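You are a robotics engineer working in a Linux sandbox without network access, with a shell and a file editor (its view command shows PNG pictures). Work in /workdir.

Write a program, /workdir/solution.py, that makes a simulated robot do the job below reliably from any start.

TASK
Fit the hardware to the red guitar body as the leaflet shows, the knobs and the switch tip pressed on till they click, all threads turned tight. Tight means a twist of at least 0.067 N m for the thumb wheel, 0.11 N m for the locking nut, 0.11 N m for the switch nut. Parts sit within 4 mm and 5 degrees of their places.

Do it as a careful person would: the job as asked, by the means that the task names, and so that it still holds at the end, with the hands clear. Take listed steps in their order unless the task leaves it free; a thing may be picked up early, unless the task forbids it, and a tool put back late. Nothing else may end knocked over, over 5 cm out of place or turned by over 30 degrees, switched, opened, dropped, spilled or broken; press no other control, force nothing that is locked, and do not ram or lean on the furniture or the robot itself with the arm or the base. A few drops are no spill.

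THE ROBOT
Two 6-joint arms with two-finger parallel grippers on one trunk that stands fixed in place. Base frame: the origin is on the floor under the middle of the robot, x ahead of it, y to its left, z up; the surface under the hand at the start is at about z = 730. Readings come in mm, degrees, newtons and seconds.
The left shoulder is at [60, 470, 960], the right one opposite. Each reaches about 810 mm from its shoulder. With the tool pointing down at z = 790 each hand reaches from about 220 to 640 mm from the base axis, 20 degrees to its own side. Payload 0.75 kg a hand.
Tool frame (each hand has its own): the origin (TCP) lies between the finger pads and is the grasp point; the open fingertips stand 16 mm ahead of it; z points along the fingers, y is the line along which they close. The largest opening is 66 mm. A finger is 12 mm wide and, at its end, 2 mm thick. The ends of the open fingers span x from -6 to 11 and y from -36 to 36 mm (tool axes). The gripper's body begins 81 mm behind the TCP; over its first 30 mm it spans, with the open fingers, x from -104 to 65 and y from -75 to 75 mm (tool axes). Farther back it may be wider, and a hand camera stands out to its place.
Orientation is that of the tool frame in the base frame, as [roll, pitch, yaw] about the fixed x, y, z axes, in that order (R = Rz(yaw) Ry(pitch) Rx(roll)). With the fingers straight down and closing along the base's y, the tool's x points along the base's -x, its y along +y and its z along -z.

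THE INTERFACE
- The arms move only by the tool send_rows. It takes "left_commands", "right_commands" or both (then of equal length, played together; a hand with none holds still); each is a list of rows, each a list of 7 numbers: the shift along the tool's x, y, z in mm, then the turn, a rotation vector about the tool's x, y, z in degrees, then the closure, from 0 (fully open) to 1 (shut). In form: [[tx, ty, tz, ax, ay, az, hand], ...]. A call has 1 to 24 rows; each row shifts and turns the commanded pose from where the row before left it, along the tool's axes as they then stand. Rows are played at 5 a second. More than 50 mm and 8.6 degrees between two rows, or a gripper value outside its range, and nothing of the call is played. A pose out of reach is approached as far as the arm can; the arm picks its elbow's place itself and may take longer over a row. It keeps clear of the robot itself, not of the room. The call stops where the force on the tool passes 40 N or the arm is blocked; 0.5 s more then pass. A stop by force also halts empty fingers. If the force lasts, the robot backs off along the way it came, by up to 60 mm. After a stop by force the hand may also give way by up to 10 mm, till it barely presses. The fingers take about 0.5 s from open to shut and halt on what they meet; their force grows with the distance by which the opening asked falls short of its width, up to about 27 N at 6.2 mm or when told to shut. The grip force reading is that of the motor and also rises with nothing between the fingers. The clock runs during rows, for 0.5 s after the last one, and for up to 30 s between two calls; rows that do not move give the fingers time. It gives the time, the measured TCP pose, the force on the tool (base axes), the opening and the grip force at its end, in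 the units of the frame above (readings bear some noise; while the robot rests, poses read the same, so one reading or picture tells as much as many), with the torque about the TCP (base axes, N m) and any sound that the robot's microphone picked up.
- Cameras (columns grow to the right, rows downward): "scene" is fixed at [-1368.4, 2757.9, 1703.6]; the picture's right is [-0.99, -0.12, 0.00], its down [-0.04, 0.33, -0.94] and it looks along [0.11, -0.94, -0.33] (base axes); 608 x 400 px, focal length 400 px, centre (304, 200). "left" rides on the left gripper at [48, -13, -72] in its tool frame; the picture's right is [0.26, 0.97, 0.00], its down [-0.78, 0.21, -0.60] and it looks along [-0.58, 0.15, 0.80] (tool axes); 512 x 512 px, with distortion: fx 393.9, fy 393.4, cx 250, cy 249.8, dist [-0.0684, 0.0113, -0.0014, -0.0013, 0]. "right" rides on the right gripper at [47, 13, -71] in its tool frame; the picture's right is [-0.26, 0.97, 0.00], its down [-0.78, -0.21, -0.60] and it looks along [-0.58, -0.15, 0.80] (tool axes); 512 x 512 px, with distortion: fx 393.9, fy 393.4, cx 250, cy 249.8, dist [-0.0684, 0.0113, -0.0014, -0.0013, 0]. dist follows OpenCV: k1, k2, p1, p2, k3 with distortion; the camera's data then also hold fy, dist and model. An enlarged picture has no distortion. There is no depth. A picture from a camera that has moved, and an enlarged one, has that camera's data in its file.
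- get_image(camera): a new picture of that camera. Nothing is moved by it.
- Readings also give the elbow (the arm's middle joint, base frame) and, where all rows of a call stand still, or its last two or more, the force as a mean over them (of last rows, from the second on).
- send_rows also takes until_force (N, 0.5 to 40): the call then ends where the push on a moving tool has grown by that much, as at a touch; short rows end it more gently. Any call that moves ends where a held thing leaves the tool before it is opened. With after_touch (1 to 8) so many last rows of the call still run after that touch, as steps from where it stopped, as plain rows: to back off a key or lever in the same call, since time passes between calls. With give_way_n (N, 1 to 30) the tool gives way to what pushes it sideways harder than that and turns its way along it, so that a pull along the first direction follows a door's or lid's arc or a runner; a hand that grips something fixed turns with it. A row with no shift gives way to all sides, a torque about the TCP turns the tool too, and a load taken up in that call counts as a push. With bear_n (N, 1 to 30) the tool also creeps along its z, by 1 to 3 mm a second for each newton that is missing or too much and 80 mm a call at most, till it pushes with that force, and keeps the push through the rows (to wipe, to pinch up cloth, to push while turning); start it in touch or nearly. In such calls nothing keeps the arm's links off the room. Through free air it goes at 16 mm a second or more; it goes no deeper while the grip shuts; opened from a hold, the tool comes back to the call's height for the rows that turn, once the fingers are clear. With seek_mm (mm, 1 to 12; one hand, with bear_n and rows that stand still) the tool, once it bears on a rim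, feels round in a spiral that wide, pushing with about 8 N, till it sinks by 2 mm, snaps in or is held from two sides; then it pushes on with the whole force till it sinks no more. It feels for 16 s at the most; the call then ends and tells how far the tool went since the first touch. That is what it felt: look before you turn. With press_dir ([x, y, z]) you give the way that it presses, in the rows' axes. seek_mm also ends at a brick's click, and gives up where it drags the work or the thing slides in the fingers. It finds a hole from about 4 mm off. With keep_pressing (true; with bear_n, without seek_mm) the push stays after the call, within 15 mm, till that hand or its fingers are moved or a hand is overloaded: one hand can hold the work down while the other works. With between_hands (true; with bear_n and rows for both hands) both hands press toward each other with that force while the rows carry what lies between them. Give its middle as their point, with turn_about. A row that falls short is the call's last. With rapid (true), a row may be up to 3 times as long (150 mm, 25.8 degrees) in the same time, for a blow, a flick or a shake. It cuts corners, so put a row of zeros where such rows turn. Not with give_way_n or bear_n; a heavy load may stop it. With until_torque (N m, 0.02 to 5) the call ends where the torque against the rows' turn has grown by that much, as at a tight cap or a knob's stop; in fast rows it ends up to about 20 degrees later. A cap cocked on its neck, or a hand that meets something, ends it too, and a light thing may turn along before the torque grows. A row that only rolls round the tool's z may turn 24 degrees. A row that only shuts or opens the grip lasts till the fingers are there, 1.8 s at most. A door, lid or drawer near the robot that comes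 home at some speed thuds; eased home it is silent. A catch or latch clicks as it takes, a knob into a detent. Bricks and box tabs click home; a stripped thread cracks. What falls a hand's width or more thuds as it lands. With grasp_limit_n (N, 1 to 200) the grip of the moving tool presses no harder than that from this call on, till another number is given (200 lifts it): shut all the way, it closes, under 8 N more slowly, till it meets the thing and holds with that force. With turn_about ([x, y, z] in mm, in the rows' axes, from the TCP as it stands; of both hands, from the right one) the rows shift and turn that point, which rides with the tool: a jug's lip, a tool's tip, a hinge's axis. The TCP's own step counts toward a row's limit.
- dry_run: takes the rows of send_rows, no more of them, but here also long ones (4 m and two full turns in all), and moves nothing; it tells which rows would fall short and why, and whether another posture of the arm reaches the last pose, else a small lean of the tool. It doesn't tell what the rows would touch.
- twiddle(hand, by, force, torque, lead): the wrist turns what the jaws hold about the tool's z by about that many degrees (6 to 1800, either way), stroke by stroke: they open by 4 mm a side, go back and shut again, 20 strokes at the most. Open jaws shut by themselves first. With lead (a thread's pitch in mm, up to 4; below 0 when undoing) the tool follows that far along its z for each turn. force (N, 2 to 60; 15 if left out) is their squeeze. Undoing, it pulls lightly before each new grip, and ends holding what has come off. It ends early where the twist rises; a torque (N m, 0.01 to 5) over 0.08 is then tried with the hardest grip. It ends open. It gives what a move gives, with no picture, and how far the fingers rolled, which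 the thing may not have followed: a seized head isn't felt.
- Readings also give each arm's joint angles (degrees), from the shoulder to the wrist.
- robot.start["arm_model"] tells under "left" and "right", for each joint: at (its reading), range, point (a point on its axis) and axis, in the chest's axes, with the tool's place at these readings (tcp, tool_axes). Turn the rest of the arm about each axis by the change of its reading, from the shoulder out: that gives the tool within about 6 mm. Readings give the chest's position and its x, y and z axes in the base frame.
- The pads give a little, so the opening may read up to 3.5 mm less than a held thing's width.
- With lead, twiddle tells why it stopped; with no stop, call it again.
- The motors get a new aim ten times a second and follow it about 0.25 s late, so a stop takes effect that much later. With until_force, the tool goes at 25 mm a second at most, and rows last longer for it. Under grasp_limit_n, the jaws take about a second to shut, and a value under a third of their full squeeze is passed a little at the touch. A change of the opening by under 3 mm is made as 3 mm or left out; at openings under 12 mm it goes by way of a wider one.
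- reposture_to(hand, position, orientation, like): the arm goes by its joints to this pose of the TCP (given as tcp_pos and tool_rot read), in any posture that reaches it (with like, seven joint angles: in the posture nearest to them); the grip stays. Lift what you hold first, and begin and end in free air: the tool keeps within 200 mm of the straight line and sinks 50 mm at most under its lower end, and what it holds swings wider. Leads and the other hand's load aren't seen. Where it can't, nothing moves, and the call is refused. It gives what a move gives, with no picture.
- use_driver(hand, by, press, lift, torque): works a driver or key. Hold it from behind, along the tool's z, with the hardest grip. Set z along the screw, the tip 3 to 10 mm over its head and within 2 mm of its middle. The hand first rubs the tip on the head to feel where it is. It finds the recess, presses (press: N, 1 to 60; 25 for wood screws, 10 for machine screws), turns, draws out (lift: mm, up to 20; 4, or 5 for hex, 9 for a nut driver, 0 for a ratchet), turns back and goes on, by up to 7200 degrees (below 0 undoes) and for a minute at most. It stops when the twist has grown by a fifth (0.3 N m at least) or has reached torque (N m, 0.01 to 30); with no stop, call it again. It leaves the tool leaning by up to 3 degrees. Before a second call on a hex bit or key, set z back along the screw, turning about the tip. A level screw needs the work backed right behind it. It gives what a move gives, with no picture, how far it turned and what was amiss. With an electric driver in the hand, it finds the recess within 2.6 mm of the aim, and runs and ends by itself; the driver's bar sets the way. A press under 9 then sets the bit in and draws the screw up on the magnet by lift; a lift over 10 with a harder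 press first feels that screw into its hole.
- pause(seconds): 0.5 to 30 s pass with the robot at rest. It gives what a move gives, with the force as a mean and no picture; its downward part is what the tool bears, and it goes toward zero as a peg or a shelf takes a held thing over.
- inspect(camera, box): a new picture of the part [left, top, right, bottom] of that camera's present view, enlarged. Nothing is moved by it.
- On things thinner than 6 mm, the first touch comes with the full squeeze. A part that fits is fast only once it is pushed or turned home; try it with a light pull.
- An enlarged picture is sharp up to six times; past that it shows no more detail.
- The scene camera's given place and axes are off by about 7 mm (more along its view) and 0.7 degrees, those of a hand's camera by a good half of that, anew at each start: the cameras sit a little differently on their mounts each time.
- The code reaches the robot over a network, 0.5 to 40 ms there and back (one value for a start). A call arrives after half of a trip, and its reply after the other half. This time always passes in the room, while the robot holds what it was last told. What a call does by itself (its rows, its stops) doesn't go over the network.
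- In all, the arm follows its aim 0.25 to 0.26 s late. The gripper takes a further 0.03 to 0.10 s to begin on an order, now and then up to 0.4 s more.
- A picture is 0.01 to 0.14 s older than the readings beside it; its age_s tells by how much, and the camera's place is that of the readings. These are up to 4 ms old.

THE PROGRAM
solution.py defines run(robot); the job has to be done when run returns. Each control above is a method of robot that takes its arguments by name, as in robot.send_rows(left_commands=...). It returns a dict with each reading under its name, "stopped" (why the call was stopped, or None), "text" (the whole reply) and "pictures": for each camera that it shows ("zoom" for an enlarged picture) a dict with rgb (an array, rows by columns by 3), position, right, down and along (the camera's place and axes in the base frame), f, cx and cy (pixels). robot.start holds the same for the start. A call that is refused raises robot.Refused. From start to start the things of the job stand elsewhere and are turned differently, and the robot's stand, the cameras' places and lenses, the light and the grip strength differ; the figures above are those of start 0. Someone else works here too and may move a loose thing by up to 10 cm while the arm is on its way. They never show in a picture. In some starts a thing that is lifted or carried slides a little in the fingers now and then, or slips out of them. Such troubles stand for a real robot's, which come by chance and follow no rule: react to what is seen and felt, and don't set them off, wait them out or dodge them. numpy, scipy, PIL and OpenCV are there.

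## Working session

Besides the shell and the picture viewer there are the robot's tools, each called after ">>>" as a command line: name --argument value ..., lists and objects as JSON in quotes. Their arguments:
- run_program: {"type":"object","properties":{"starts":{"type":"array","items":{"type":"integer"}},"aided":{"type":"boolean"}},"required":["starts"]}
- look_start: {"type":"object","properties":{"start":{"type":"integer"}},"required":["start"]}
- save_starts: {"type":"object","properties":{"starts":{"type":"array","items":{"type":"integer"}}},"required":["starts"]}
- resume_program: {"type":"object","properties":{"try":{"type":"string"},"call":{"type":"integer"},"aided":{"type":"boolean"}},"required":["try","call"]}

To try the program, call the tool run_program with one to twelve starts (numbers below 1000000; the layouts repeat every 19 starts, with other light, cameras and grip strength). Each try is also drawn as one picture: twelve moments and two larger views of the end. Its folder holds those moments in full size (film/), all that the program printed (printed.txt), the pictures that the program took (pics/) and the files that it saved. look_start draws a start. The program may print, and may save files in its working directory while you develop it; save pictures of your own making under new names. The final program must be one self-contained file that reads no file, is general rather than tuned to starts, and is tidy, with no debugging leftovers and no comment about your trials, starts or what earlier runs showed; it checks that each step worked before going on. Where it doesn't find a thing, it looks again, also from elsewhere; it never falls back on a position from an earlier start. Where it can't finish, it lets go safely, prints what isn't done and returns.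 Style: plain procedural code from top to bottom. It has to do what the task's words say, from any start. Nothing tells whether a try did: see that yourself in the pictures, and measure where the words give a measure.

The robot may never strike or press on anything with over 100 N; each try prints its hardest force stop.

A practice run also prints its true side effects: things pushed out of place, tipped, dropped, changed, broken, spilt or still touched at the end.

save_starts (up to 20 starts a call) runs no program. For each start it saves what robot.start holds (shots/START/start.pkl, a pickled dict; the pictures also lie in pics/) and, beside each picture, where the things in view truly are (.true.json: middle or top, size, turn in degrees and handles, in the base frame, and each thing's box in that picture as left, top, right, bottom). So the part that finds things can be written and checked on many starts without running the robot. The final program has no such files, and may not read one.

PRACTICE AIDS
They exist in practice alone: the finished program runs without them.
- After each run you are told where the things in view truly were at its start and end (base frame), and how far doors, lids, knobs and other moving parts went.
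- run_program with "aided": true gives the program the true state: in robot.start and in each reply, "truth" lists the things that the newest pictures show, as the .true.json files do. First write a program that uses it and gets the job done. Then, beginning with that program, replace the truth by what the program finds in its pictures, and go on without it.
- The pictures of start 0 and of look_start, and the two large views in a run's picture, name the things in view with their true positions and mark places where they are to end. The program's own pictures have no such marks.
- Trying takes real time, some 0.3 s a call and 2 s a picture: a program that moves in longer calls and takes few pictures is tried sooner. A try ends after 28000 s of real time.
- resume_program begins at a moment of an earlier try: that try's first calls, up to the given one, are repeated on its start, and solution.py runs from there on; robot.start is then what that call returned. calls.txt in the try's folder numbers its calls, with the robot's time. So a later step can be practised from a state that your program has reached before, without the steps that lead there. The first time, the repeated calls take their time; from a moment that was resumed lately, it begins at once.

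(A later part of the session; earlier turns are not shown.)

```bash
cd /workdir/dev; ls; wc -l src/*.py; cat src/a_core.py
```

```text
ba.py
base0.py
build.sh
dist.npy
ed.py
fba.py
gba.pkl
gba.py
gba2.pkl
gtop.png
kin.py
layouts.pkl
mkck.py
mont.py
nba.py
o1.py
o10.py
o11.py
o12.py
o13.py
o14.py
o15.py
o16.py
o17.py
o2.py
o3.py
o4.py
o5.py
o6.py
o7.py
o8.py
o9.py
off.py
outline0.npy
outline1.npy
seg.sh
src
src_0
summ.py
t1.py
t2.py
t3.py
t4.py
t5.py
t6.py
t7.py
t8.py
t9.py
vis0.py
x0.py
x1.py
x10.py
x11.py
x12.py
x13.py
x13b.py
x14.py
x15.py
x16.py
x16b.py
x17.py
x17b.py
x2.py
x20.py
x21.py
x22.py
x23.py
x3.py
x4.py
x5.py
x6.py
x7.py
x8.py
x9.py
xc.py
  305 src/a_core.py
  211 src/b_models.py
  334 src/c_arm.py
   67 src/d_find.py
   86 src/e_body.py
  217 src/f_pick.py
  216 src/g_fit.py
   84 src/h_job.py
   75 src/z_dev.py
 1595 total
"""Fits the hardware to the red guitar body in the order of the leaflet.

Poses are 4 x 4 matrices in mm.  A thing's frame has its origin under its middle and x along
its length; the body's frame lies on its top, between the bridge posts, with y toward the tail.
"""
import cv2
import numpy as np
from scipy.optimize import least_squares
from scipy.spatial.transform import Rotation

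inv = np.linalg.inv
norm = np.linalg.norm

HANDS = ("left", "right")
OTHER = {"left": "right", "right": "left"}
SHOULDER = {"left": np.array([60.0, 470.0]), "right": np.array([60.0, -470.0])}
FULL_OPENING = 66.0
FINGER_END = 15.6
BENCH_Z, BOARD_Z, BODY_Z = 730.0, 739.0, 778.0


# ------------------------------------------------------------------ poses

def spin(vector):
    return Rotation.from_rotvec(vector, degrees=True).as_matrix()


def frame(rotation, place):
    pose = np.eye(4)
    pose[:3, :3], pose[:3, 3] = rotation, place
    return pose


def level(x, y, z, yaw=0.0):
    return frame(spin([0, 0, yaw]), [x, y, z])


def nudge(pose, step):
    """The pose after a turn (degrees) and a shift (mm) in its own axes."""
    return pose @ frame(spin(step[:3]), step[3:])


def difference(a, b):
    """The step that nudges a onto b."""
    d = inv(a) @ b
    return np.r_[Rotation.from_matrix(d[:3, :3]).as_rotvec(degrees=True), d[:3, 3]]


def shifted(pose, offset):
    return frame(pose[:3, :3], pose[:3, 3] + offset)


def raised(pose, height):
    return shifted(pose, [0, 0, height])


def apply(pose, points):
    return np.asarray(points, float) @ pose[:3, :3].T + pose[:3, 3]


def heading(pose):
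    return np.degrees(np.arctan2(pose[1, 0], pose[0, 0]))


def levelled(pose, z):
    return level(*pose[:2, 3], z, heading(pose))


def unit(angle):
    return np.array([np.cos(np.radians(angle)), np.sin(np.radians(angle)), 0])


def wrap(angle, period=360.0):
    return (angle + period / 2) % period - period / 2


def pointing(point, yaw, lean=0.0, depth=0.0):
    """Tool pose with the spot `depth` ahead of the TCP at `point`.

    The fingers point down and lean toward `yaw`; the camera is on the other side.
    """
    rotation = spin([0, 0, yaw]) @ spin([0, -lean, 0]) @ np.diag([-1.0, 1.0, -1.0])
    return frame(rotation, np.asarray(point, float) - depth * rotation[:, 2])


# ------------------------------------------------------------------ edge models
# A model is a table with one row for each edge point: place, tangent, outward direction and the
# colour by which the inside exceeds the outside (zero where any contrast will do).

ANY = np.zeros(3)
BRIGHT = np.array([1.0, 1.0, 1.0]) / 3
PALE = np.array([0.0, 0.5, 0.5])
RED = np.array([1.0, 0.0, 0.0])
BLUE = np.array([0.0, 0.0, 1.0])


def edge_rows(points, tangent, outward, colour):
    return np.hstack([np.broadcast_to(v, points.shape) for v in (points, tangent, outward, colour)])


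def circle(x, y, z, radius, colour, count=24):
    a = (np.arange(count) + 0.5) * 2 * np.pi / count
    out = np.c_[np.cos(a), np.sin(a), 0 * a]
    return edge_rows([x, y, z] + radius * out, np.cross([0, 0, 1], out), out, colour)


def segment(a, b, outward, colour, count):
    a, b = np.asarray(a, float), np.asarray(b, float)
    t = (np.arange(count)[:, None] + 0.5) / count
    return edge_rows(a + t * (b - a), (b - a) / norm(b - a), np.asarray(outward, float), colour)


def polygon(corners, z, colour, pitch):
    """Edges of a level polygon whose corners run anticlockwise."""
    corners = np.c_[corners, np.full(len(corners), z)]
    sides = np.roll(corners, -1, 0) - corners
    return np.vstack([segment(a, a + d, np.array([d[1], -d[0], 0]) / norm(d), colour,
                              max(2, int(norm(d) / pitch))) for a, d in zip(corners, sides)])


def rectangle(half_x, half_y, z, colour, pitch=3.0, y=0.0, corner=0.0):
    rows = polygon([[-half_x, y - half_y], [half_x, y - half_y], [half_x, y + half_y],
                    [-half_x, y + half_y]], z, colour, pitch)
    return rows[(np.abs(rows[:, 0]) < half_x - corner) | (np.abs(rows[:, 1] - y) < half_y - corner)
                | (corner == 0)]


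def flanks(eye, x, y, radius, low, high, colour, count):
    """The two sides of an upright cylinder as the eye sees them."""
    toward = eye[:2] - [x, y]
    swing = np.arccos(min(radius / norm(toward), 1.0))
    rows = []
    for a in np.arctan2(toward[1], toward[0]) + np.array([-swing, swing]):
        out = np.array([np.cos(a), np.sin(a), 0])
        foot = [x, y, 0] + radius * out
        rows.append(segment(foot + [0, 0, low], foot + [0, 0, high], out, colour, count))
    return np.vstack(rows)


def clear_of(rows, eye, x, y, radius, low, high):
    """The rows that neither hide behind an upright cylinder nor stand in front of it."""
    ray = rows[:, :3] - eye
    fall = np.minimum(ray[:, 2], -1e-6)
    start = eye[:2] - [x, y]
    t = -(ray[:, :2] @ start) / np.maximum((ray[:, :2] ** 2).sum(1), 1e-9)
    t = np.clip(t, (high - eye[2]) / fall, (low - eye[2]) / fall)
    return rows[norm(start + t[:, None] * ray[:, :2], axis=1) > radius]


def far_side(rows, eye, least=0.0):
    """The rows whose outside faces away from the eye."""
    away = rows[:, :2] - eye[:2]
    return rows[(rows[:, 6:8] * away).sum(1) > least * norm(away, axis=1)]


def moved(rows, pose):
    ways = (rows[:, 3:9].reshape(-1, 3) @ pose[:3, :3].T).reshape(-1, 6)
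    return np.hstack([apply(pose, rows[:, :3]), ways, rows[:, 9:]])


def hollow(rows):
    """The same edges around a hole."""
    return rows * np.repeat([1, 1, -1, 1], 3)


def skyline(rows, eye, low):
    """The outline of an upright prism: its top edge behind, its lower edge in front."""
    rows = rows.copy()
    rows[(rows[:, 6:8] * (eye[:2] - rows[:, :2])).sum(1) > 0, 2] = low
    return rows


def turned_outline(eye, profile, colour):
    """The outline of a convex round thing, given as (radius, height) pairs."""
    points = np.vstack([circle(0, 0, z, radius, colour, 36)[:, :3] for radius, z in profile])
    cast = (points[:, :2] - eye[:2]) / (eye[2] - points[:, 2:])
    ring = points[cv2.convexHull(np.float32(cast), returnPoints=False)[:, 0]]
    middle = points.mean(0)
    return np.vstack([segment(a, b, (a + b) / 2 - middle, colour, int(norm(b - a) / 1.5) + 1)
                      for a, b in zip(ring, np.roll(ring, -1, 0))])


# ------------------------------------------------------------------ finding models in pictures

def project(view, camera, points):
    """Pixels of the points for a camera pose given in the points' frame."""
    p = (points - camera[:3, 3]) @ camera[:3, :3]
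    depth = np.maximum(p[..., 2], 1e-3)
    x, y = p[..., 0] / depth, p[..., 1] / depth
    k1, k2, p1, p2, k3 = view["dist"]
    r2 = np.minimum(x * x + y * y, 2.0)
    k = 1 + r2 * (k1 + r2 * (k2 + r2 * k3))
    u = x * k + 2 * p1 * x * y + p2 * (r2 + 2 * x * x)
    v = y * k + p1 * (r2 + 2 * y * y) + 2 * p2 * x * y
    return np.stack([view["cx"] + view["f"] * u, view["cy"] + view["fy"] * v], -1)


def in_sight(view, camera, points):
    p = (points - camera[:3, 3]) @ camera[:3, :3]
    pixels = project(view, camera, points)
    ok = (np.abs(p[..., :2]).max(-1) < p[..., 2]) & (pixels > 4).all(-1) & (pixels < 507).all(-1)
    at = np.clip(pixels, 0, 511).astype(int)
    return ok & (view["mask"][at[..., 1], at[..., 0]] == 0)


def sample(image, pixels):
    pixels = np.clip(pixels, -1e4, 1e4).astype(np.float32)
    return cv2.remap(image, pixels[..., 0], pixels[..., 1], cv2.INTER_LINEAR,
                     borderMode=cv2.BORDER_REPLICATE)


def edge_normals(view, camera, rows):
    pixels = project(view, camera, rows[:, :3])
    along = project(view, camera, rows[:, :3] + 0.1 * rows[:, 3:6]) - pixels
    out = project(view, camera, rows[:, :3] + 0.1 * rows[:, 6:9]) - pixels
    normals = along[:, ::-1] * [1, -1] / (norm(along, axis=1)[:, None] + 1e-12)
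    return pixels, normals * np.where((normals * out).sum(1) < 0, -1, 1)[:, None]


def nearest_edges(view, rows, pixels, normals, reach):
    """For each row the offset along its normal to the best edge, and whether there is one."""
    steps = np.arange(-reach - 1, reach + 1.01, 0.5)
    profile = sample(view["image"], pixels[:, None] + steps[None, :, None] * normals[:, None])
    fall = profile[:, :-2] - profile[:, 2:]
    colour = rows[:, None, 9:]
    fall = np.where(colour.any(-1), (fall * colour).sum(-1), np.sqrt((fall ** 2).mean(-1)))
    steps, middle = steps[2:-2], fall[:, 1:-1]
    peaks = (middle >= fall[:, :-2]) & (middle > fall[:, 2:]) & (middle > 3.0)
    merit = np.where(peaks, middle * np.exp(-0.5 * (steps / reach) ** 2), 0)
    i, j = np.arange(len(rows)), merit.argmax(1)
    a, b, c = fall[i, j], fall[i, j + 1], fall[i, j + 2]
    offsets = steps[j] + 0.5 * np.clip(0.5 * (a - c) / np.minimum(a - 2 * b + c, -1e-6), -1, 1)
    return offsets, merit[i, j] > 0


def fit(view, model, guess, spread, reaches=(7, 5, 3, 2, 2)):
    """Moves a model onto the picture's edges; `spread` is how far off the guess may be.

    Gives the pose, its information matrix, the count of rows in sight and the share that match.
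    """
    pose, prior = guess, np.diag(1 / np.asarray(spread, float) ** 2)
    for reach in reaches:
        camera = inv(pose) @ view["camera"]
        rows = model(camera[:3, 3])
        rows = rows[in_sight(view, camera, rows[:, :3])]
        if len(rows) < 6:
            return {"pose": guess, "information": np.zeros((6, 6)), "count": 0, "share": 0.0}
        pixels, normals = edge_normals(view, camera, rows)
        offsets, found = nearest_edges(view, rows, pixels, normals, reach)
        goals = pixels + offsets[:, None] * normals

        def misses(at):
            return ((project(view, inv(at) @ view["camera"], rows[:, :3]) - goals) * normals).sum(1)

        for _ in range(3):
            miss = misses(pose)
            slope = np.array([misses(nudge(pose, 0.01 * e)) - miss for e in np.eye(6)]).T / 0.01
            weight = found / (1 + (miss / (0.3 * reach)) ** 2)
            information = (slope.T * weight) @ slope
            pull = slope.T @ (weight * miss) + prior @ difference(guess, pose)
            pose = nudge(pose, -np.linalg.solve(information + prior, pull))
    share = np.mean(found & (np.abs(misses(pose)) < 1.2))
    return {"pose": pose, "information": information, "count": len(rows), "share": share}


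def scan(view, rows, around, reach, turns, cell, keep=1):
    """Slides and turns a flat model over the plane of `around`; gives the best (score, pose)s."""
    height = np.median(rows[:, 2])
    margin = int(norm(rows[:, :2], axis=1).max() / cell) + 2
    span = int(reach / cell)
    ticks = np.arange(-span - margin, span + margin + 0.6, 0.5) * cell - cell / 4
    grid = np.stack([*np.meshgrid(ticks, ticks, indexing="ij"), np.full([len(ticks)] * 2, height)], -1)
    camera = inv(around) @ view["camera"]
    blur = max(0.3, 0.3 * cell * view["f"] / norm(camera[:3, 3]))
    top = sample(cv2.GaussianBlur(view["image"], (0, 0), blur), project(view, camera, grid))
    size = (len(ticks) // 2,) * 2
    top = cv2.GaussianBlur(cv2.resize(top, size, interpolation=cv2.INTER_AREA), (0, 0), 0.6)
    seen = cv2.resize(np.float32(in_sight(view, camera, grid)), size, interpolation=cv2.INTER_AREA)
    seen = cv2.erode(np.float32(seen > 0.99), np.ones((3, 3)))
    slope = [cv2.Sobel(top, -1, 0, 1) / 8, cv2.Sobel(top, -1, 1, 0) / 8]
    scale = seen / (np.sqrt((slope[0] ** 2 + slope[1] ** 2).mean(-1)) + 4)
    maps, best = {}, []
    for turn in turns:
        turned = spin([0, 0, turn])[:2, :2]
        cells = np.round(rows[:, :2] @ turned.T / cell).astype(int) + margin
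        ways = np.round((np.degrees(np.arctan2(rows[:, 7], rows[:, 6])) + turn) / 15).astype(int) % 24
        score = np.zeros((2 * span + 1,) * 2, np.float32)
        for (i, j), way, colour in zip(cells, ways, rows[:, 9:]):
            key = (way, *colour)
            if key not in maps:
                a = np.radians(15 * way)
                fall = -(slope[0] * np.cos(a) + slope[1] * np.sin(a))
                across = np.sqrt(((slope[1] * np.cos(a) - slope[0] * np.sin(a)) ** 2).mean(-1))
                fall = fall @ colour if colour.any() else np.sqrt((fall ** 2).mean(-1))
                maps[key] = np.float32((fall - 0.7 * across) * scale)
            score += maps[key][i:i + 2 * span + 1, j:j + 2 * span + 1]
        for _ in range(keep):
            i, j = np.unravel_index(score.argmax(), score.shape)
            best.append((score[i, j] / len(rows), (i - span) * cell, (j - span) * cell, turn))
            cv2.circle(score, (int(j), int(i)), int(8 / cell), -1e6, -1)
    chosen = []
    for found in sorted(best, reverse=True):
        if all(np.hypot(found[1] - c[1], found[2] - c[2]) > 8 for c in chosen):
            chosen.append(found)
    return [(score, around @ level(x, y, 0, turn)) for score, x, y, turn in chosen[:keep]]
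```

```bash
cd /workdir/dev; cat src/b_models.py src/c_arm.py
```

```text
# ------------------------------------------------------------------ the things of the job

POSTS = [(-37, 0), (37, 0)]
STUDS = [(-41, 46), (41, 46)]
POTS = [(-92, 12), (-128, 52), (-84, 88), (-116, 126)]
CAVITIES = [(0, -44), (0, -136)]
SWITCH = (-82, -111)
TAIL = (5, 118)
BOARD_HALF = (150, 110)
BODY_OUTLINE = np.array([
    (0, 176.7), (-24.9, 174.9), (-54.8, 171.6), (-79.6, 166.7), (-102, 159), (-124.8, 144.7),
    (-142.4, 124.6), (-153.6, 99.9), (-157.8, 75), (-156.6, 49.9), (-150.3, 24.5), (-137.6, -0.9),
    (-124.3, -25.9), (-114.2, -47.8), (-110.3, -67.5), (-114, -89.8), (-121.4, -114.6),
    (-127.5, -139.9), (-130.1, -165), (-126.7, -190.2), (-118.4, -208.8), (-106.1, -217.8),
    (-95.8, -212.7), (-87.6, -195.2), (-76.3, -178.2), (-60, -166.9), (-45.5, -172.5),
    (-36.5, -189.8), (-35, -218), (34.1, -220.6), (40.7, -201.7), (55, -192.2), (69.4, -196.8),
    (83.4, -218.2), (95.3, -240.7), (108.5, -248.4), (120.3, -240.5), (128.9, -219.9),
    (132.7, -190), (129.8, -160), (122.6, -130.1), (113.2, -100.1), (108.9, -75), (113, -50.3),
    (123.4, -25.2), (136, 0.5), (147.6, 25.5), (154, 50.1), (155.9, 75), (150.7, 99.6),
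    (138.8, 123.3), (121.1, 141.6), (98.7, 157.4), (76.9, 166.2), (52.4, 172.8), (25, 175.9)])


def finger_edges(eye, opening):
    rows = []
    for side in (-1, 1):
        y = side * opening / 2
        if side * (y - eye[1]) > 3:
            front, back = np.array([8.3, y, 15.5]), np.array([-1.6, y, 15.6])
            inner = np.array([-19.6, y + side * 4.96, -34.4])
            corner, outer = front + [0, side * 1.6, 0], np.array([18.4, y + side * 23.5, -34.5])
            rows += [segment(back + 0.08 * (inner - back), inner, [-1, -side, 0], -BRIGHT, 20),
                     segment(0.9 * front + 0.1 * back, 0.1 * front + 0.9 * back, [0, -side, 1], -BRIGHT, 12),
                     segment(corner + 0.05 * (outer - corner), corner + 0.7 * (outer - corner),
                             [1, 0, 1], -BRIGHT, 20)]
    return np.vstack(rows)


def finger_corners(opening, side):
    y = opening / 2
    corners = [(x, y + dy, z) for xs, dys, z in (((-1.6, 8.3), (0, 2), 15.6), ((-19.6, 18.4), (4.8, 24), -34),
                                                 ((-26, 27), (6.5, 45), -52)) for x in xs for dy in dys]
    return np.array(corners) * [1, side, 1]


def screw_edges(eye, x, y, flange, flange_z, radius, top):
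    shank = np.vstack([flanks(eye, x, y, radius, flange_z, top, PALE, 10),
                       far_side(circle(x, y, top, radius, PALE, 16), eye, 0.2)])
    return np.vstack([clear_of(circle(x, y, flange_z, flange, PALE), eye, x, y, radius + 0.6, flange_z, top + 1),
                      clear_of(shank, eye, x, y, flange + 0.8, flange_z, flange_z)])


def pot_edges(eye, x, y):
    a = np.radians(60 * np.arange(6))
    nut = polygon(np.c_[x + 6.6 * np.cos(a), y + 6.6 * np.sin(a)], 2, PALE, 1.6)
    return np.vstack([clear_of(nut, eye, x, y, 3.6, 2, 16),
                      clear_of(circle(x, y, 14.9, 2.95, PALE, 16), eye, x, y, 6.9, 2, 2)])


def switch_edges(eye, parts):
    """The switch with so many of its parts on."""
    x, y = SWITCH
    lever = circle(x, y, 26.1, 1.7, PALE, 12)
    if parts:
        washer = clear_of(circle(x, y, 2.3, 17.5, BLUE, 24), eye, x, y, 5.5, 10, 36)
        return np.vstack([washer, clear_of(lever, eye, x, y, 10.5, 0, 10)]) if parts < 3 else washer
    return np.vstack([clear_of(lever, eye, x, y, 6.3, 0, 10), flanks(eye, x, y, 6, 1, 7, PALE, 5),
                      clear_of(far_side(circle(x, y, 10.7, 5.15, PALE), eye), eye, x, y, 2.6, 10, 28)])


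def body_outline():
    before, after, beyond = (np.roll(BODY_OUTLINE, by, 0) for by in (1, -1, -2))
    points = np.hstack([BODY_OUTLINE, (9 * (BODY_OUTLINE + after) - before - beyond) / 16]).reshape(-1, 2)
    points = np.c_[points, np.zeros(len(points))]
    along = np.roll(points, -1, 0) - np.roll(points, 1, 0)
    along /= norm(along, axis=1)[:, None]
    rows = edge_rows(points, along, np.cross(along, [0, 0, 1]), ANY)
    return rows[(np.abs(rows[:, 0]) > 40) | (rows[:, 1] > 0)]


def part_edges(part, pose, eye):
    return moved(KINDS[part["kind"]]["edges"](apply(inv(pose), eye)), pose)


def body_edges(eye):
    """The edges of the body as it now is, with the parts that have been fitted."""
    fitted = [part for part in PARTS if part["fitted"]]
    taken = [part["spot"] for part in fitted]
    rows = [body_outline(), switch_edges(eye, taken.count(SWITCH))]
    rows += [rectangle(43, 20, 0, -RED, 4, y) for x, y in CAVITIES if (x, y) not in taken]
    rows += [screw_edges(eye, x, y, 5, 4.4, 2.5, 20) for x, y in POSTS if (x, y) not in taken]
    rows += [screw_edges(eye, x, y, 6.5, 3.4, 3, 23) for x, y in STUDS if (0, 46) not in taken]
    rows += [pot_edges(eye, x, y) for x, y in POTS if (x, y) not in taken]
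    rows += [part_edges(part, raised(part["place"], KINDS[part["kind"]]["home"]), eye)
             for part in fitted if KINDS[part["kind"]].get("landmark")]
    return np.vstack(rows)


def wheel_edges(eye):
    rim = circle(0, 0, 5, 9.3, ANY, 36)
    return np.vstack([skyline(rim, eye, 0), far_side(hollow(rim), eye, 0.3), circle(0, 0, 5, 2.75, ANY, 12)])


def locking_nut_edges(eye):
    return circle(0, 0, 12, 8.55, ANY, 36)


def washer_edges(eye):
    return np.vstack([skyline(circle(0, 0, 2.3, 17.5, BLUE, 40), eye, 0.4), circle(0, 0, 2.3, 6.4, -BLUE, 16)])


def switch_nut_edges(eye):
    return np.vstack([circle(0, 0, 8.1, 9.65, ANY, 30), circle(0, 0, 8.1, 6.1, -BLUE, 20)])


def knob_edges(eye):
    return np.vstack([turned_outline(eye, [(12.8, 0), (12.9, 12.5), (12, 15.6)], ANY),
                      circle(0, 0, 15.6, 12, ANY, 30)])


def tip_edges(eye):
    middle = np.array([0, 0, 14.7])
    facing = Rotation.align_vectors([middle - eye], [[0, 0, 1]])[0].as_matrix()
    ball = moved(circle(0, 0, 0, 5.5, ANY, 32), frame(facing, middle))
    foot = hollow(far_side(hollow(circle(0, 0, 0, 4.8, ANY, 36)), eye, 0.2))
    rows = np.vstack([ball[ball[:, 2] > 13.6], foot, flanks(eye, 0, 0, 4.8, 0, 7, ANY, 5)])
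    rows[::2, 9:] = BLUE - RED
    return rows


def ring_edges(eye):
    return np.vstack([skyline(rectangle(47, 23.4, 7.2, BLUE, 3, corner=3), eye, 0.2),
                      skyline(hollow(rectangle(35.5, 19.6, 7.2, BLUE, 3, corner=2)), eye, 0.2)])


def pole_edges(colour):
    return np.vstack([circle(10.2 * (i - 2.5), y, 25, 2.45, colour, 8) for i in range(6) for y in (-9.6, 9.6)])


def open_pickup_edges(eye):
    return np.vstack([pole_edges(BRIGHT), far_side(rectangle(34.6, 19, 24.6, ANY, 3, corner=7), eye, -0.1)])


def covered_pickup_edges(eye):
    return np.vstack([pole_edges(-BRIGHT), rectangle(34.4, 18.7, 24.4, ANY, 3, corner=3)])


def bridge_edges(eye):
    return np.vstack([circle(x, 0, 9, 3.1, ANY, 18) for x in (-37, 37)] + [rectangle(43.3, 6.5, 9, ANY)])


def tailpiece_edges(eye):
    return np.vstack([circle(x, 0, 11, 3.6, ANY, 18) for x in (-41, 41)] + [rectangle(51, 9.5, 11, ANY)])


def board_edges(eye):
    return np.vstack([rectangle(*BOARD_HALF, 0, ANY, 6)] + [part_edges(part, level(*part["slot"]), eye)
                                                           for part in PARTS if part["slot"]])


# size: length, width and height.  grip: how far the fingertips stay over the part's underside.
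# Heights of the underside over the body: entry, where it may first touch; rest, where a light push
# takes it; home, where it ends.  beyond: how far past its rest it is pushed.  room: how far the
# fingers may open round it.  landmark: once fitted it helps to find the body.  play: how far off
# the middle of its place it may come to lie.
# Threads: twist, what makes it tight; run, its degrees from rest to home; squeeze, the grip to turn it.
WHEEL = {"edges": wheel_edges, "size": (19, 19, 5), "grip": -2.0, "entry": 21, "rest": 8, "home": 5.4,
         "twist": 0.067, "run": 1080, "squeeze": 22, "strokes": 1}
PICKUP = {"size": (84, 38, 25), "grip": 16.5, "entry": 0, "rest": -14, "home": -14, "landmark": True, "play": 2}
KNOB = {"edges": knob_edges, "size": (26, 26, 16), "grip": 4.0, "entry": 16, "rest": 4.3, "home": 3,
        "clicks": True, "landmark": True}
KINDS = {
    "thumb wheel": WHEEL,
    "bridge": {"edges": bridge_edges, "size": (87, 13, 12), "grip": 2.5, "landmark": True, "play": 0.4,
               "entry": 21, "rest": 10, "home": 10},
    "tailpiece": {"edges": tailpiece_edges, "size": (102, 19, 15), "grip": 3.0, "landmark": True, "play": 0.4,
                  "entry": 24, "rest": 3.5, "home": 3.5},
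    "locking nut": {"edges": locking_nut_edges, "size": (17, 17, 13.5), "grip": 6.0, "landmark": True,
                    "entry": 24, "rest": 20.3, "home": 15, "twist": 0.11, "run": 2160, "squeeze": 200, "strokes": 4},
    "open-coil pickup": {**PICKUP, "edges": open_pickup_edges},
    "covered pickup": {**PICKUP, "edges": covered_pickup_edges},
    "switch washer": {"edges": washer_edges, "size": (35, 35, 2.3), "grip": -2.0,
                      "entry": 11, "rest": 3, "home": 0, "beyond": 0},
    "pickup ring": {"edges": ring_edges, "size": (94, 47, 7), "grip": 1.5,
                    "entry": 11, "rest": 0, "home": 0, "room": 4, "beyond": 0.5},
    "switch nut": {"edges": switch_nut_edges, "size": (20, 20, 8), "grip": 1.5, "landmark": True,
                   "entry": 11.5, "rest": 8.5, "home": 2, "twist": 0.11, "run": 2160, "squeeze": 26, "strokes": 3},
    "volume knob": {**KNOB, "gold": True},
    "tone knob": {**KNOB, "gold": False},
    "switch tip": {"edges": tip_edges, "size": (11, 11, 20), "grip": 7.0, "swivel": 8,
                   "entry": 27.5, "rest": 21.5, "home": 15.5, "clicks": True},
}

# In the leaflet's order: kind, its spot on the body, its slot on the parts board (None: on the bench).
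STEPS = [
    ("thumb wheel", POSTS[1], (-60, 84, 8)), ("thumb wheel", POSTS[0], (-60, 28, 8)),
    ("bridge", (0, 0), None), ("tailpiece", (0, 46), None),
    ("locking nut", STUDS[1], (-60, -28, 0)), ("locking nut", STUDS[0], (-60, -84, 0)),
    ("open-coil pickup", CAVITIES[0], None), ("covered pickup", CAVITIES[1], None),
    ("switch washer", SWITCH, (0, 70, 8)),
    ("pickup ring", CAVITIES[0], (90, 50, 7)), ("pickup ring", CAVITIES[1], (90, -50, 7)),
    ("switch nut", SWITCH, (0, 0, 8)),
    ("volume knob", POTS[0], (-120, 84, 0)), ("volume knob", POTS[1], (-120, -28, 0)),
    ("tone knob", POTS[2], (-120, 28, 0)), ("tone knob", POTS[3], (-120, -84, 0)),
    ("switch tip", SWITCH, (0, -65, 0)),
]

PARTS = []
ARMS = {}
WORLD = {}


# ------------------------------------------------------------------ arm model

# How far the readings may be off (degrees): five joint zeros, three sags, and the tool's own axes.
ERROR_SPREAD = np.array([0.6, 0.8, 0.8, 0.6, 0.8, 0.5, 0.5, 0.5, 0.3, 0.3, 4.0])


def chain(hand, joints):
    """Tool pose, Jacobian (base axes, per degree) and axis points for six joint angles."""
    model = ARMS[hand]["model"]
    pose, axes, points = frame(np.eye(3), WORLD["chest"]), [], []
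    for i, angle in zip((0, 1, 3, 4, 5, 6), joints):
        axis, point = np.array(model["axis"][i]) / norm(model["axis"][i]), np.array(model["point"][i])
        axes.append(pose[:3, :3] @ axis)
        points.append(apply(pose, point))
        turn = spin(axis * (angle - model["at"][i]))
        pose = pose @ frame(turn, point - turn @ point)
    pose = pose @ frame(np.array(model["tool_axes"]).T, model["tcp"])
    axes, points = np.array(axes), np.array(points)
    return pose, np.hstack([axes, np.radians(np.cross(axes, pose[:3, 3] - points))]).T, points


def read_joints(hand):
    return np.array(WORLD["reply"][hand + "_joint angles"])[[0, 1, 3, 4, 5, 6]]


def read_pose(hand):
    reply = WORLD["reply"]
    rotation = Rotation.from_euler("xyz", reply[hand + "_tool_rot"], degrees=True).as_matrix()
    return frame(rotation, reply[hand + "_tcp_pos"])


def joints_for(hand, pose, near=None):
    joints = read_joints(hand) if near is None else near
    for _ in range(16):
        at, jacobian, _ = chain(hand, joints)
        miss = (difference(at, pose).reshape(2, 3) @ at[:3, :3].T).ravel()
        step = np.linalg.solve(jacobian.T @ jacobian + 0.01 * np.eye(6), jacobian.T @ miss)
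        joints = joints + step * min(1, 20 / (np.abs(step).max() + 1e-9))
        if np.abs(step).max() < 0.005:
            break
    return joints


def error_basis(hand, joints):
    """What each of the arm's first eight errors does to the tool, in the tool's axes."""
    pose, jacobian, points = chain(hand, joints)
    jacobian = np.kron(np.eye(2), pose[:3, :3].T) @ jacobian
    out = norm(np.vstack([points, pose[:3, 3]])[:, :2] - SHOULDER[hand], axis=1)
    levers = [(out[4] - out[1]) / 500, (out[4] - out[2]) / 300, (out[6] - out[4]) / 200]
    return np.hstack([jacobian[:, :5], jacobian[:, [1, 2, 4]] * levers])


def correction(basis, errors):
    return nudge(np.eye(4), basis @ errors[:8]) @ frame(spin(errors[8:]), np.zeros(3))


def tool_pose(hand):
    """Where the tool truly is, as far as the pictures have shown."""
    return read_pose(hand) @ correction(error_basis(hand, read_joints(hand)), ARMS[hand]["errors"])


def as_read(hand, pose):
    """The reading at which the tool truly stands at the pose."""
    return pose @ inv(correction(error_basis(hand, joints_for(hand, pose)), ARMS[hand]["errors"]))


def stretch(hand, pose):
    """Distance from the shoulder to the wrist; the arm is straight at 606."""
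    return norm(apply(pose, [0, 0, -200]) - [*SHOULDER[hand], 960])


def within_reach(hand, pose, most=592.0):
    while stretch(hand, pose) > most:
        inward = SHOULDER[hand] - apply(pose, [0, 0, -200])[:2]
        pose = shifted(pose, [*(2 * inward / norm(inward)), 0])
    return pose


def outward(hand, point):
    """The yaw that points from the shoulder to the point."""
    d = np.asarray(point)[:2] - SHOULDER[hand]
    return np.degrees(np.arctan2(d[1], d[0]))


# ------------------------------------------------------------------ moving

def gripping(hand, part):
    return -3.5 < WORLD["reply"][hand + "_opening"] - KINDS[part["kind"]]["size"][1] < 1.5


def send(**arguments):
    """Sends rows and takes note of clicks and of parts that have left the fingers."""
    reply = WORLD["reply"] = WORLD["robot"].send_rows(**arguments)
    WORLD["clicks"] += any(sound in str(reply.get("heard")) for sound in ("snap", "click"))
    for hand, arm in ARMS.items():
        if arm["holds"] and not gripping(hand, arm["holds"]):
            arm["holds"]["pose"] = tool_pose(hand) @ arm["holds"]["in_tool"]
            arm["holds"] = None
    return reply


def line(start, end, step=40.0, turn=7.5):
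    d = difference(start, end)
    count = max(1, int(np.ceil(max(norm(d[3:]) / step, norm(d[:3]) / turn))))
    return [nudge(start, d * i / count) for i in range(1, count + 1)]


def play(paths, **options):
    """Sends paths of equal length, one for each hand; tells whether they ran to their end."""
    for first in range(0, len(next(iter(paths.values()))), 24):
        commands = {}
        for hand, path in paths.items():
            arm, rows = ARMS[hand], []
            for pose in path[first:first + 24]:
                d = difference(arm["aim"], pose).round(6)
                rows.append([*map(float, d[3:]), *map(float, d[:3]), float(1 - arm["opening"] / FULL_OPENING)])
                arm["aim"] = pose
            commands[hand + "_commands"] = rows
        reply = send(**commands, **options)
        if reply["stopped"] or any("out of reach" in key for key in reply):
            for hand in paths:
                ARMS[hand]["aim"] = read_pose(hand)
            return False
    return True


def through(hand, poses, step=40.0):
    """The path in straight lines through true poses."""
    path = [ARMS[hand]["aim"]]
    for pose in poses:
        path += line(path[-1], as_read(hand, pose), step)
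    return path[1:]


def friction(hand, pose):
    """By how many degrees each joint's friction holds it back."""
    out = norm(pose[:2, 3] - SHOULDER[hand])
    return np.array([0.12, np.interp(out, [300, 480], [0.55, 0.78]), 0.35, 0.08, 0.18, 0.05])


def glide(hand, poses, step=40.0, free=True, **options):
    """Takes the tool in straight lines through true poses, with each joint's aim leading by its friction.

    Tells whether it came through without being held up.  A move through free air also teaches
    the steady part of the joints' lag.
    """
    arm, path = ARMS[hand], [read_pose(hand)]
    for pose in poses:
        path += line(path[-1], as_read(hand, pose), step)
    joints = joints_for(hand, path[0])
    way = np.clip((joints_for(hand, arm["aim"]) - joints - arm["lag"]) / friction(hand, path[0]), -1, 1)
    aims = [arm["aim"]]
    for pose in path[1:]:
        before, joints = joints, joints_for(hand, pose, joints)
        way = np.clip(way + (joints - before) / 0.02, -1, 1)
        lead = arm["lag"] + way * friction(hand, pose)
        for at in ([before, joints] if len(aims) == 1 else [joints]):
            aims += line(aims[-1], chain(hand, at + lead)[0], 49, 8.4)
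    done = play({hand: aims[1:] + aims[-1:]}, **options) and WORLD["reply"][hand + "_wrist_force"][2] < 9
    if done and free:
        gain = np.interp(norm((path[-1] - read_pose(hand))[:3, 3]), [1.2, 3], [0.3, 1])
        arm["lag"] = arm["lag"] + gain * (joints - joints_for(hand, read_pose(hand)))
    return done


def set_opening(hand, opening, **options):
    ARMS[hand]["opening"] = float(np.clip(opening, 0, FULL_OPENING))
    play({hand: [ARMS[hand]["aim"]]}, **options)


def lower(hand, pose, before=(), rise=24.0, **options):
    """Comes down on a pose, always in the same way, so that the joints' friction acts alike."""
    side = spin([0, 0, outward(hand, pose[:3, 3])]) @ [0, 4, 0]
    top = within_reach(hand, shifted(raised(pose, rise), side), 601)
    return glide(hand, [*before, top, *(raised(pose, share * rise) for share in (0.65, 0.35, 0.15, 0.04, 0))], **options)


def settle(hand, pose, tolerance, strokes=6):
    """Repeats the down stroke until the tool rests on the pose; asks for less as it goes."""
    for stroke in range(strokes):
        if not lower(hand, pose):
            return False
        miss = difference(pose, tool_pose(hand))
        allowed = tolerance * (1 + 0.15 * stroke)
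        if norm(miss[3:5]) < allowed and abs(miss[5]) < 0.6 + allowed and norm(miss[:3]) < 1.5:
            return True
    return False


def travel(hand, pose, height=865.0):
    """Goes up, across and down to a pose."""
    here = tool_pose(hand)
    way = []
    if norm(here[:2, 3] - pose[:2, 3]) > 30 or norm(difference(here, pose)[:3]) > 10:
        way = [within_reach(hand, raised(p, max(0, height - p[2, 3])), 598) for p in (here, raised(pose, 24))]
    return lower(hand, pose, way)


def rise(hand, height):
    """Lifts the tool straight up, gently at first."""
    here = tool_pose(hand)
    heights = [h for h in (1.5, 4, 8, 14, 22) if h < height] + [height]
    return glide(hand, [within_reach(hand, raised(here, h), 602) for h in heights], 20, free=height > 10)


def ease(hand):
    """Takes the load off the joints where they stand."""
    arm = ARMS[hand]
    return play({hand: line(arm["aim"], chain(hand, joints_for(hand, read_pose(hand)) + arm["lag"])[0])})


def roll(hand, angle, rate=23.0, **options):
    """Turns the tool about its own z and nothing else."""
    count = int(np.ceil(abs(angle) / rate)) or 1
    aim = ARMS[hand]["aim"]
    return play({hand: [aim @ level(0, 0, 0, angle * i / count) for i in range(1, count + 1)]}, **options)


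def park(hand):
    pose = pointing([290, 330 if hand == "left" else -350, 930], 0)
    if norm((tool_pose(hand) - pose)[:3, 3]) > 40:
        travel(hand, pose)


# ------------------------------------------------------------------ looking

def cover(view, points):
    """Masks out the convex thing with these corners."""
    ahead = (points - view["camera"][:3, 3]) @ view["camera"][:3, 2] > 3
    pixels = np.int32(np.clip(project(view, view["camera"], points[ahead]), -5000, 5000))
    hull = cv2.convexHull(pixels)
    cv2.fillConvexPoly(view["mask"], hull, 1)
    cv2.polylines(view["mask"], [hull], True, 1, 6)


def look(hand, fingers_too=False):
    arm = ARMS[hand]
    picture = WORLD["robot"].get_image(camera=hand)["pictures"][hand]
    view = {key: picture[key] for key in ("f", "fy", "cx", "cy", "dist")}
    view.update(hand=hand, read=read_pose(hand), basis=error_basis(hand, read_joints(hand)),
                tool=tool_pose(hand), opening=WORLD["reply"][hand + "_opening"],
                image=cv2.GaussianBlur(np.float32(picture["rgb"]), (0, 0), 0.8),
                mask=np.zeros((512, 512), np.uint8))
    view["camera"] = view["tool"] @ arm["mount"]
    if not fingers_too:
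        for side in (-1, 1):
            cover(view, apply(view["tool"], finger_corners(view["opening"], side)))
    return view


def find_fingers(view):
    """The pose of the true camera mount's error, from the fingers' edges."""
    mount = ARMS[view["hand"]]["mount"]
    rows = moved(finger_edges(mount[:3, 3], view["opening"]), inv(mount))
    view = {**view, "camera": np.eye(4)}
    normals = edge_normals(view, np.eye(4), rows)[1]
    light = np.log(view["image"].max(-1) + 15)
    shifts = np.mgrid[-12:13, -12:13, -27:28:3].reshape(3, -1).T
    pixels = project(view, np.eye(4), rows[:, :3] + shifts[:, None])
    score = sum(np.clip(sample(light, pixels + gap * normals) - sample(light, pixels - gap * normals), 0, 0.7)
                for gap in (3, 6)).mean(1)
    guess = frame(np.eye(3), shifts[score.argmax()])
    return fit(view, lambda eye: rows, guess, [0.3, 0.3, 0.3, 20, 20, 20], (9, 6, 4, 3, 2, 2))


def calibrate_camera(hand):
    """Finds where the camera sits on the hand; tells whether the fingers were seen well."""
    information, pull, good = np.diag([11.0, 11, 11, 0.01, 0.01, 0.01]), np.zeros(6), 0
    for x, y in ((290, 330 if hand == "left" else 450), (260, 560), (380, 400)):
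        travel(hand, pointing([x, np.copysign(y, SHOULDER[hand][1]), 940], 0))
        for opening in (34, 48, 66):
            set_opening(hand, opening)
            found = find_fingers(look(hand, fingers_too=True))
            if found["share"] > 0.7:
                information = information + found["information"]
                pull += (found["information"] + np.diag([11.0, 11, 11, 0, 0, 0])) @ difference(np.eye(4), found["pose"])
                good += 1
        if good >= 2:
            ARMS[hand]["mount"] = ARMS[hand]["mount"] @ inv(nudge(np.eye(4), np.linalg.solve(information, pull)))
            return True
    return False


def calibrate_arms():
    """Fits the arms' errors and the big things' poses to all that has been seen of them."""
    sightings, stands = WORLD["sightings"], WORLD["stands"]
    count = len(ERROR_SPREAD)

    def unpack(x):
        errors = dict(zip(HANDS, x[:2 * count].reshape(2, count)))
        return errors, [nudge(s["pose"], d) for s, d in zip(stands, x[2 * count:].reshape(-1, 6))]

    def misses(x):
        errors, poses = unpack(x)
        out = [errors[hand] / ERROR_SPREAD for hand in HANDS]
        for stand, pose in zip(stands, poses):
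            out.append([*(pose[:2, 2] / np.radians(stand["tilt"])), (pose[2, 3] - stand["z"]) / (5 * stand["tilt"])])
        for s in sightings:
            seen = s["read"] @ correction(s["basis"], errors[s["hand"]]) @ s["in_tool"]
            out.append(s["weight"] @ difference(seen, poses[s["stand"]]))
        return np.concatenate(out)

    start = np.r_[ARMS["left"]["errors"], ARMS["right"]["errors"], np.zeros(6 * len(stands))]
    errors, poses = unpack(least_squares(misses, start, loss="soft_l1", f_scale=2, max_nfev=8).x)
    for hand in HANDS:
        ARMS[hand]["errors"] = errors[hand]
    for stand, pose in zip(stands, poses):
        stand["pose"] = pose


def note_sighting(view, name, found, doubt):
    """Files a good view of the body or the board; a thing that has moved beyond doubt begins a new stand."""
    thing = WORLD[name]
    earlier = sum(sighting["hand"] == view["hand"] for sighting in WORLD["sightings"])
    if thing["stand"] is None or norm(difference(thing["pose"], found["pose"])[2:5] * [2, 1, 1]) > max(80 / 2 ** earlier, doubt):
        thing["stand"] = len(WORLD["stands"])
        WORLD["stands"].append({"pose": found["pose"], "z": thing["z"], "tilt": thing["tilt"]})
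    scatter = inv(found["information"] + 1e-4 * np.eye(6)) + np.diag([0.05] * 3 + [0.25] * 3) ** 2
    WORLD["sightings"].append({"hand": view["hand"], "read": view["read"], "basis": view["basis"],
                               "in_tool": inv(view["tool"]) @ found["pose"], "stand": thing["stand"],
                               "weight": np.linalg.cholesky(inv(scatter)).T})
    calibrate_arms()
    for thing in (WORLD["body"], WORLD["board"]):
        if thing["stand"] is not None:
            thing["pose"] = WORLD["stands"][thing["stand"]]["pose"]


def viewpoint(hand, point, distance, yaw, lean=0.0):
    """A tool pose from which the point lies between the open fingers in the picture."""
    pose = pointing(point, yaw, lean)
    ray = np.array([-0.42, 0, 0.91])
    return within_reach(hand, pose @ frame(np.eye(3), -np.array([47, 0, -71]) - distance * ray), 585)
```

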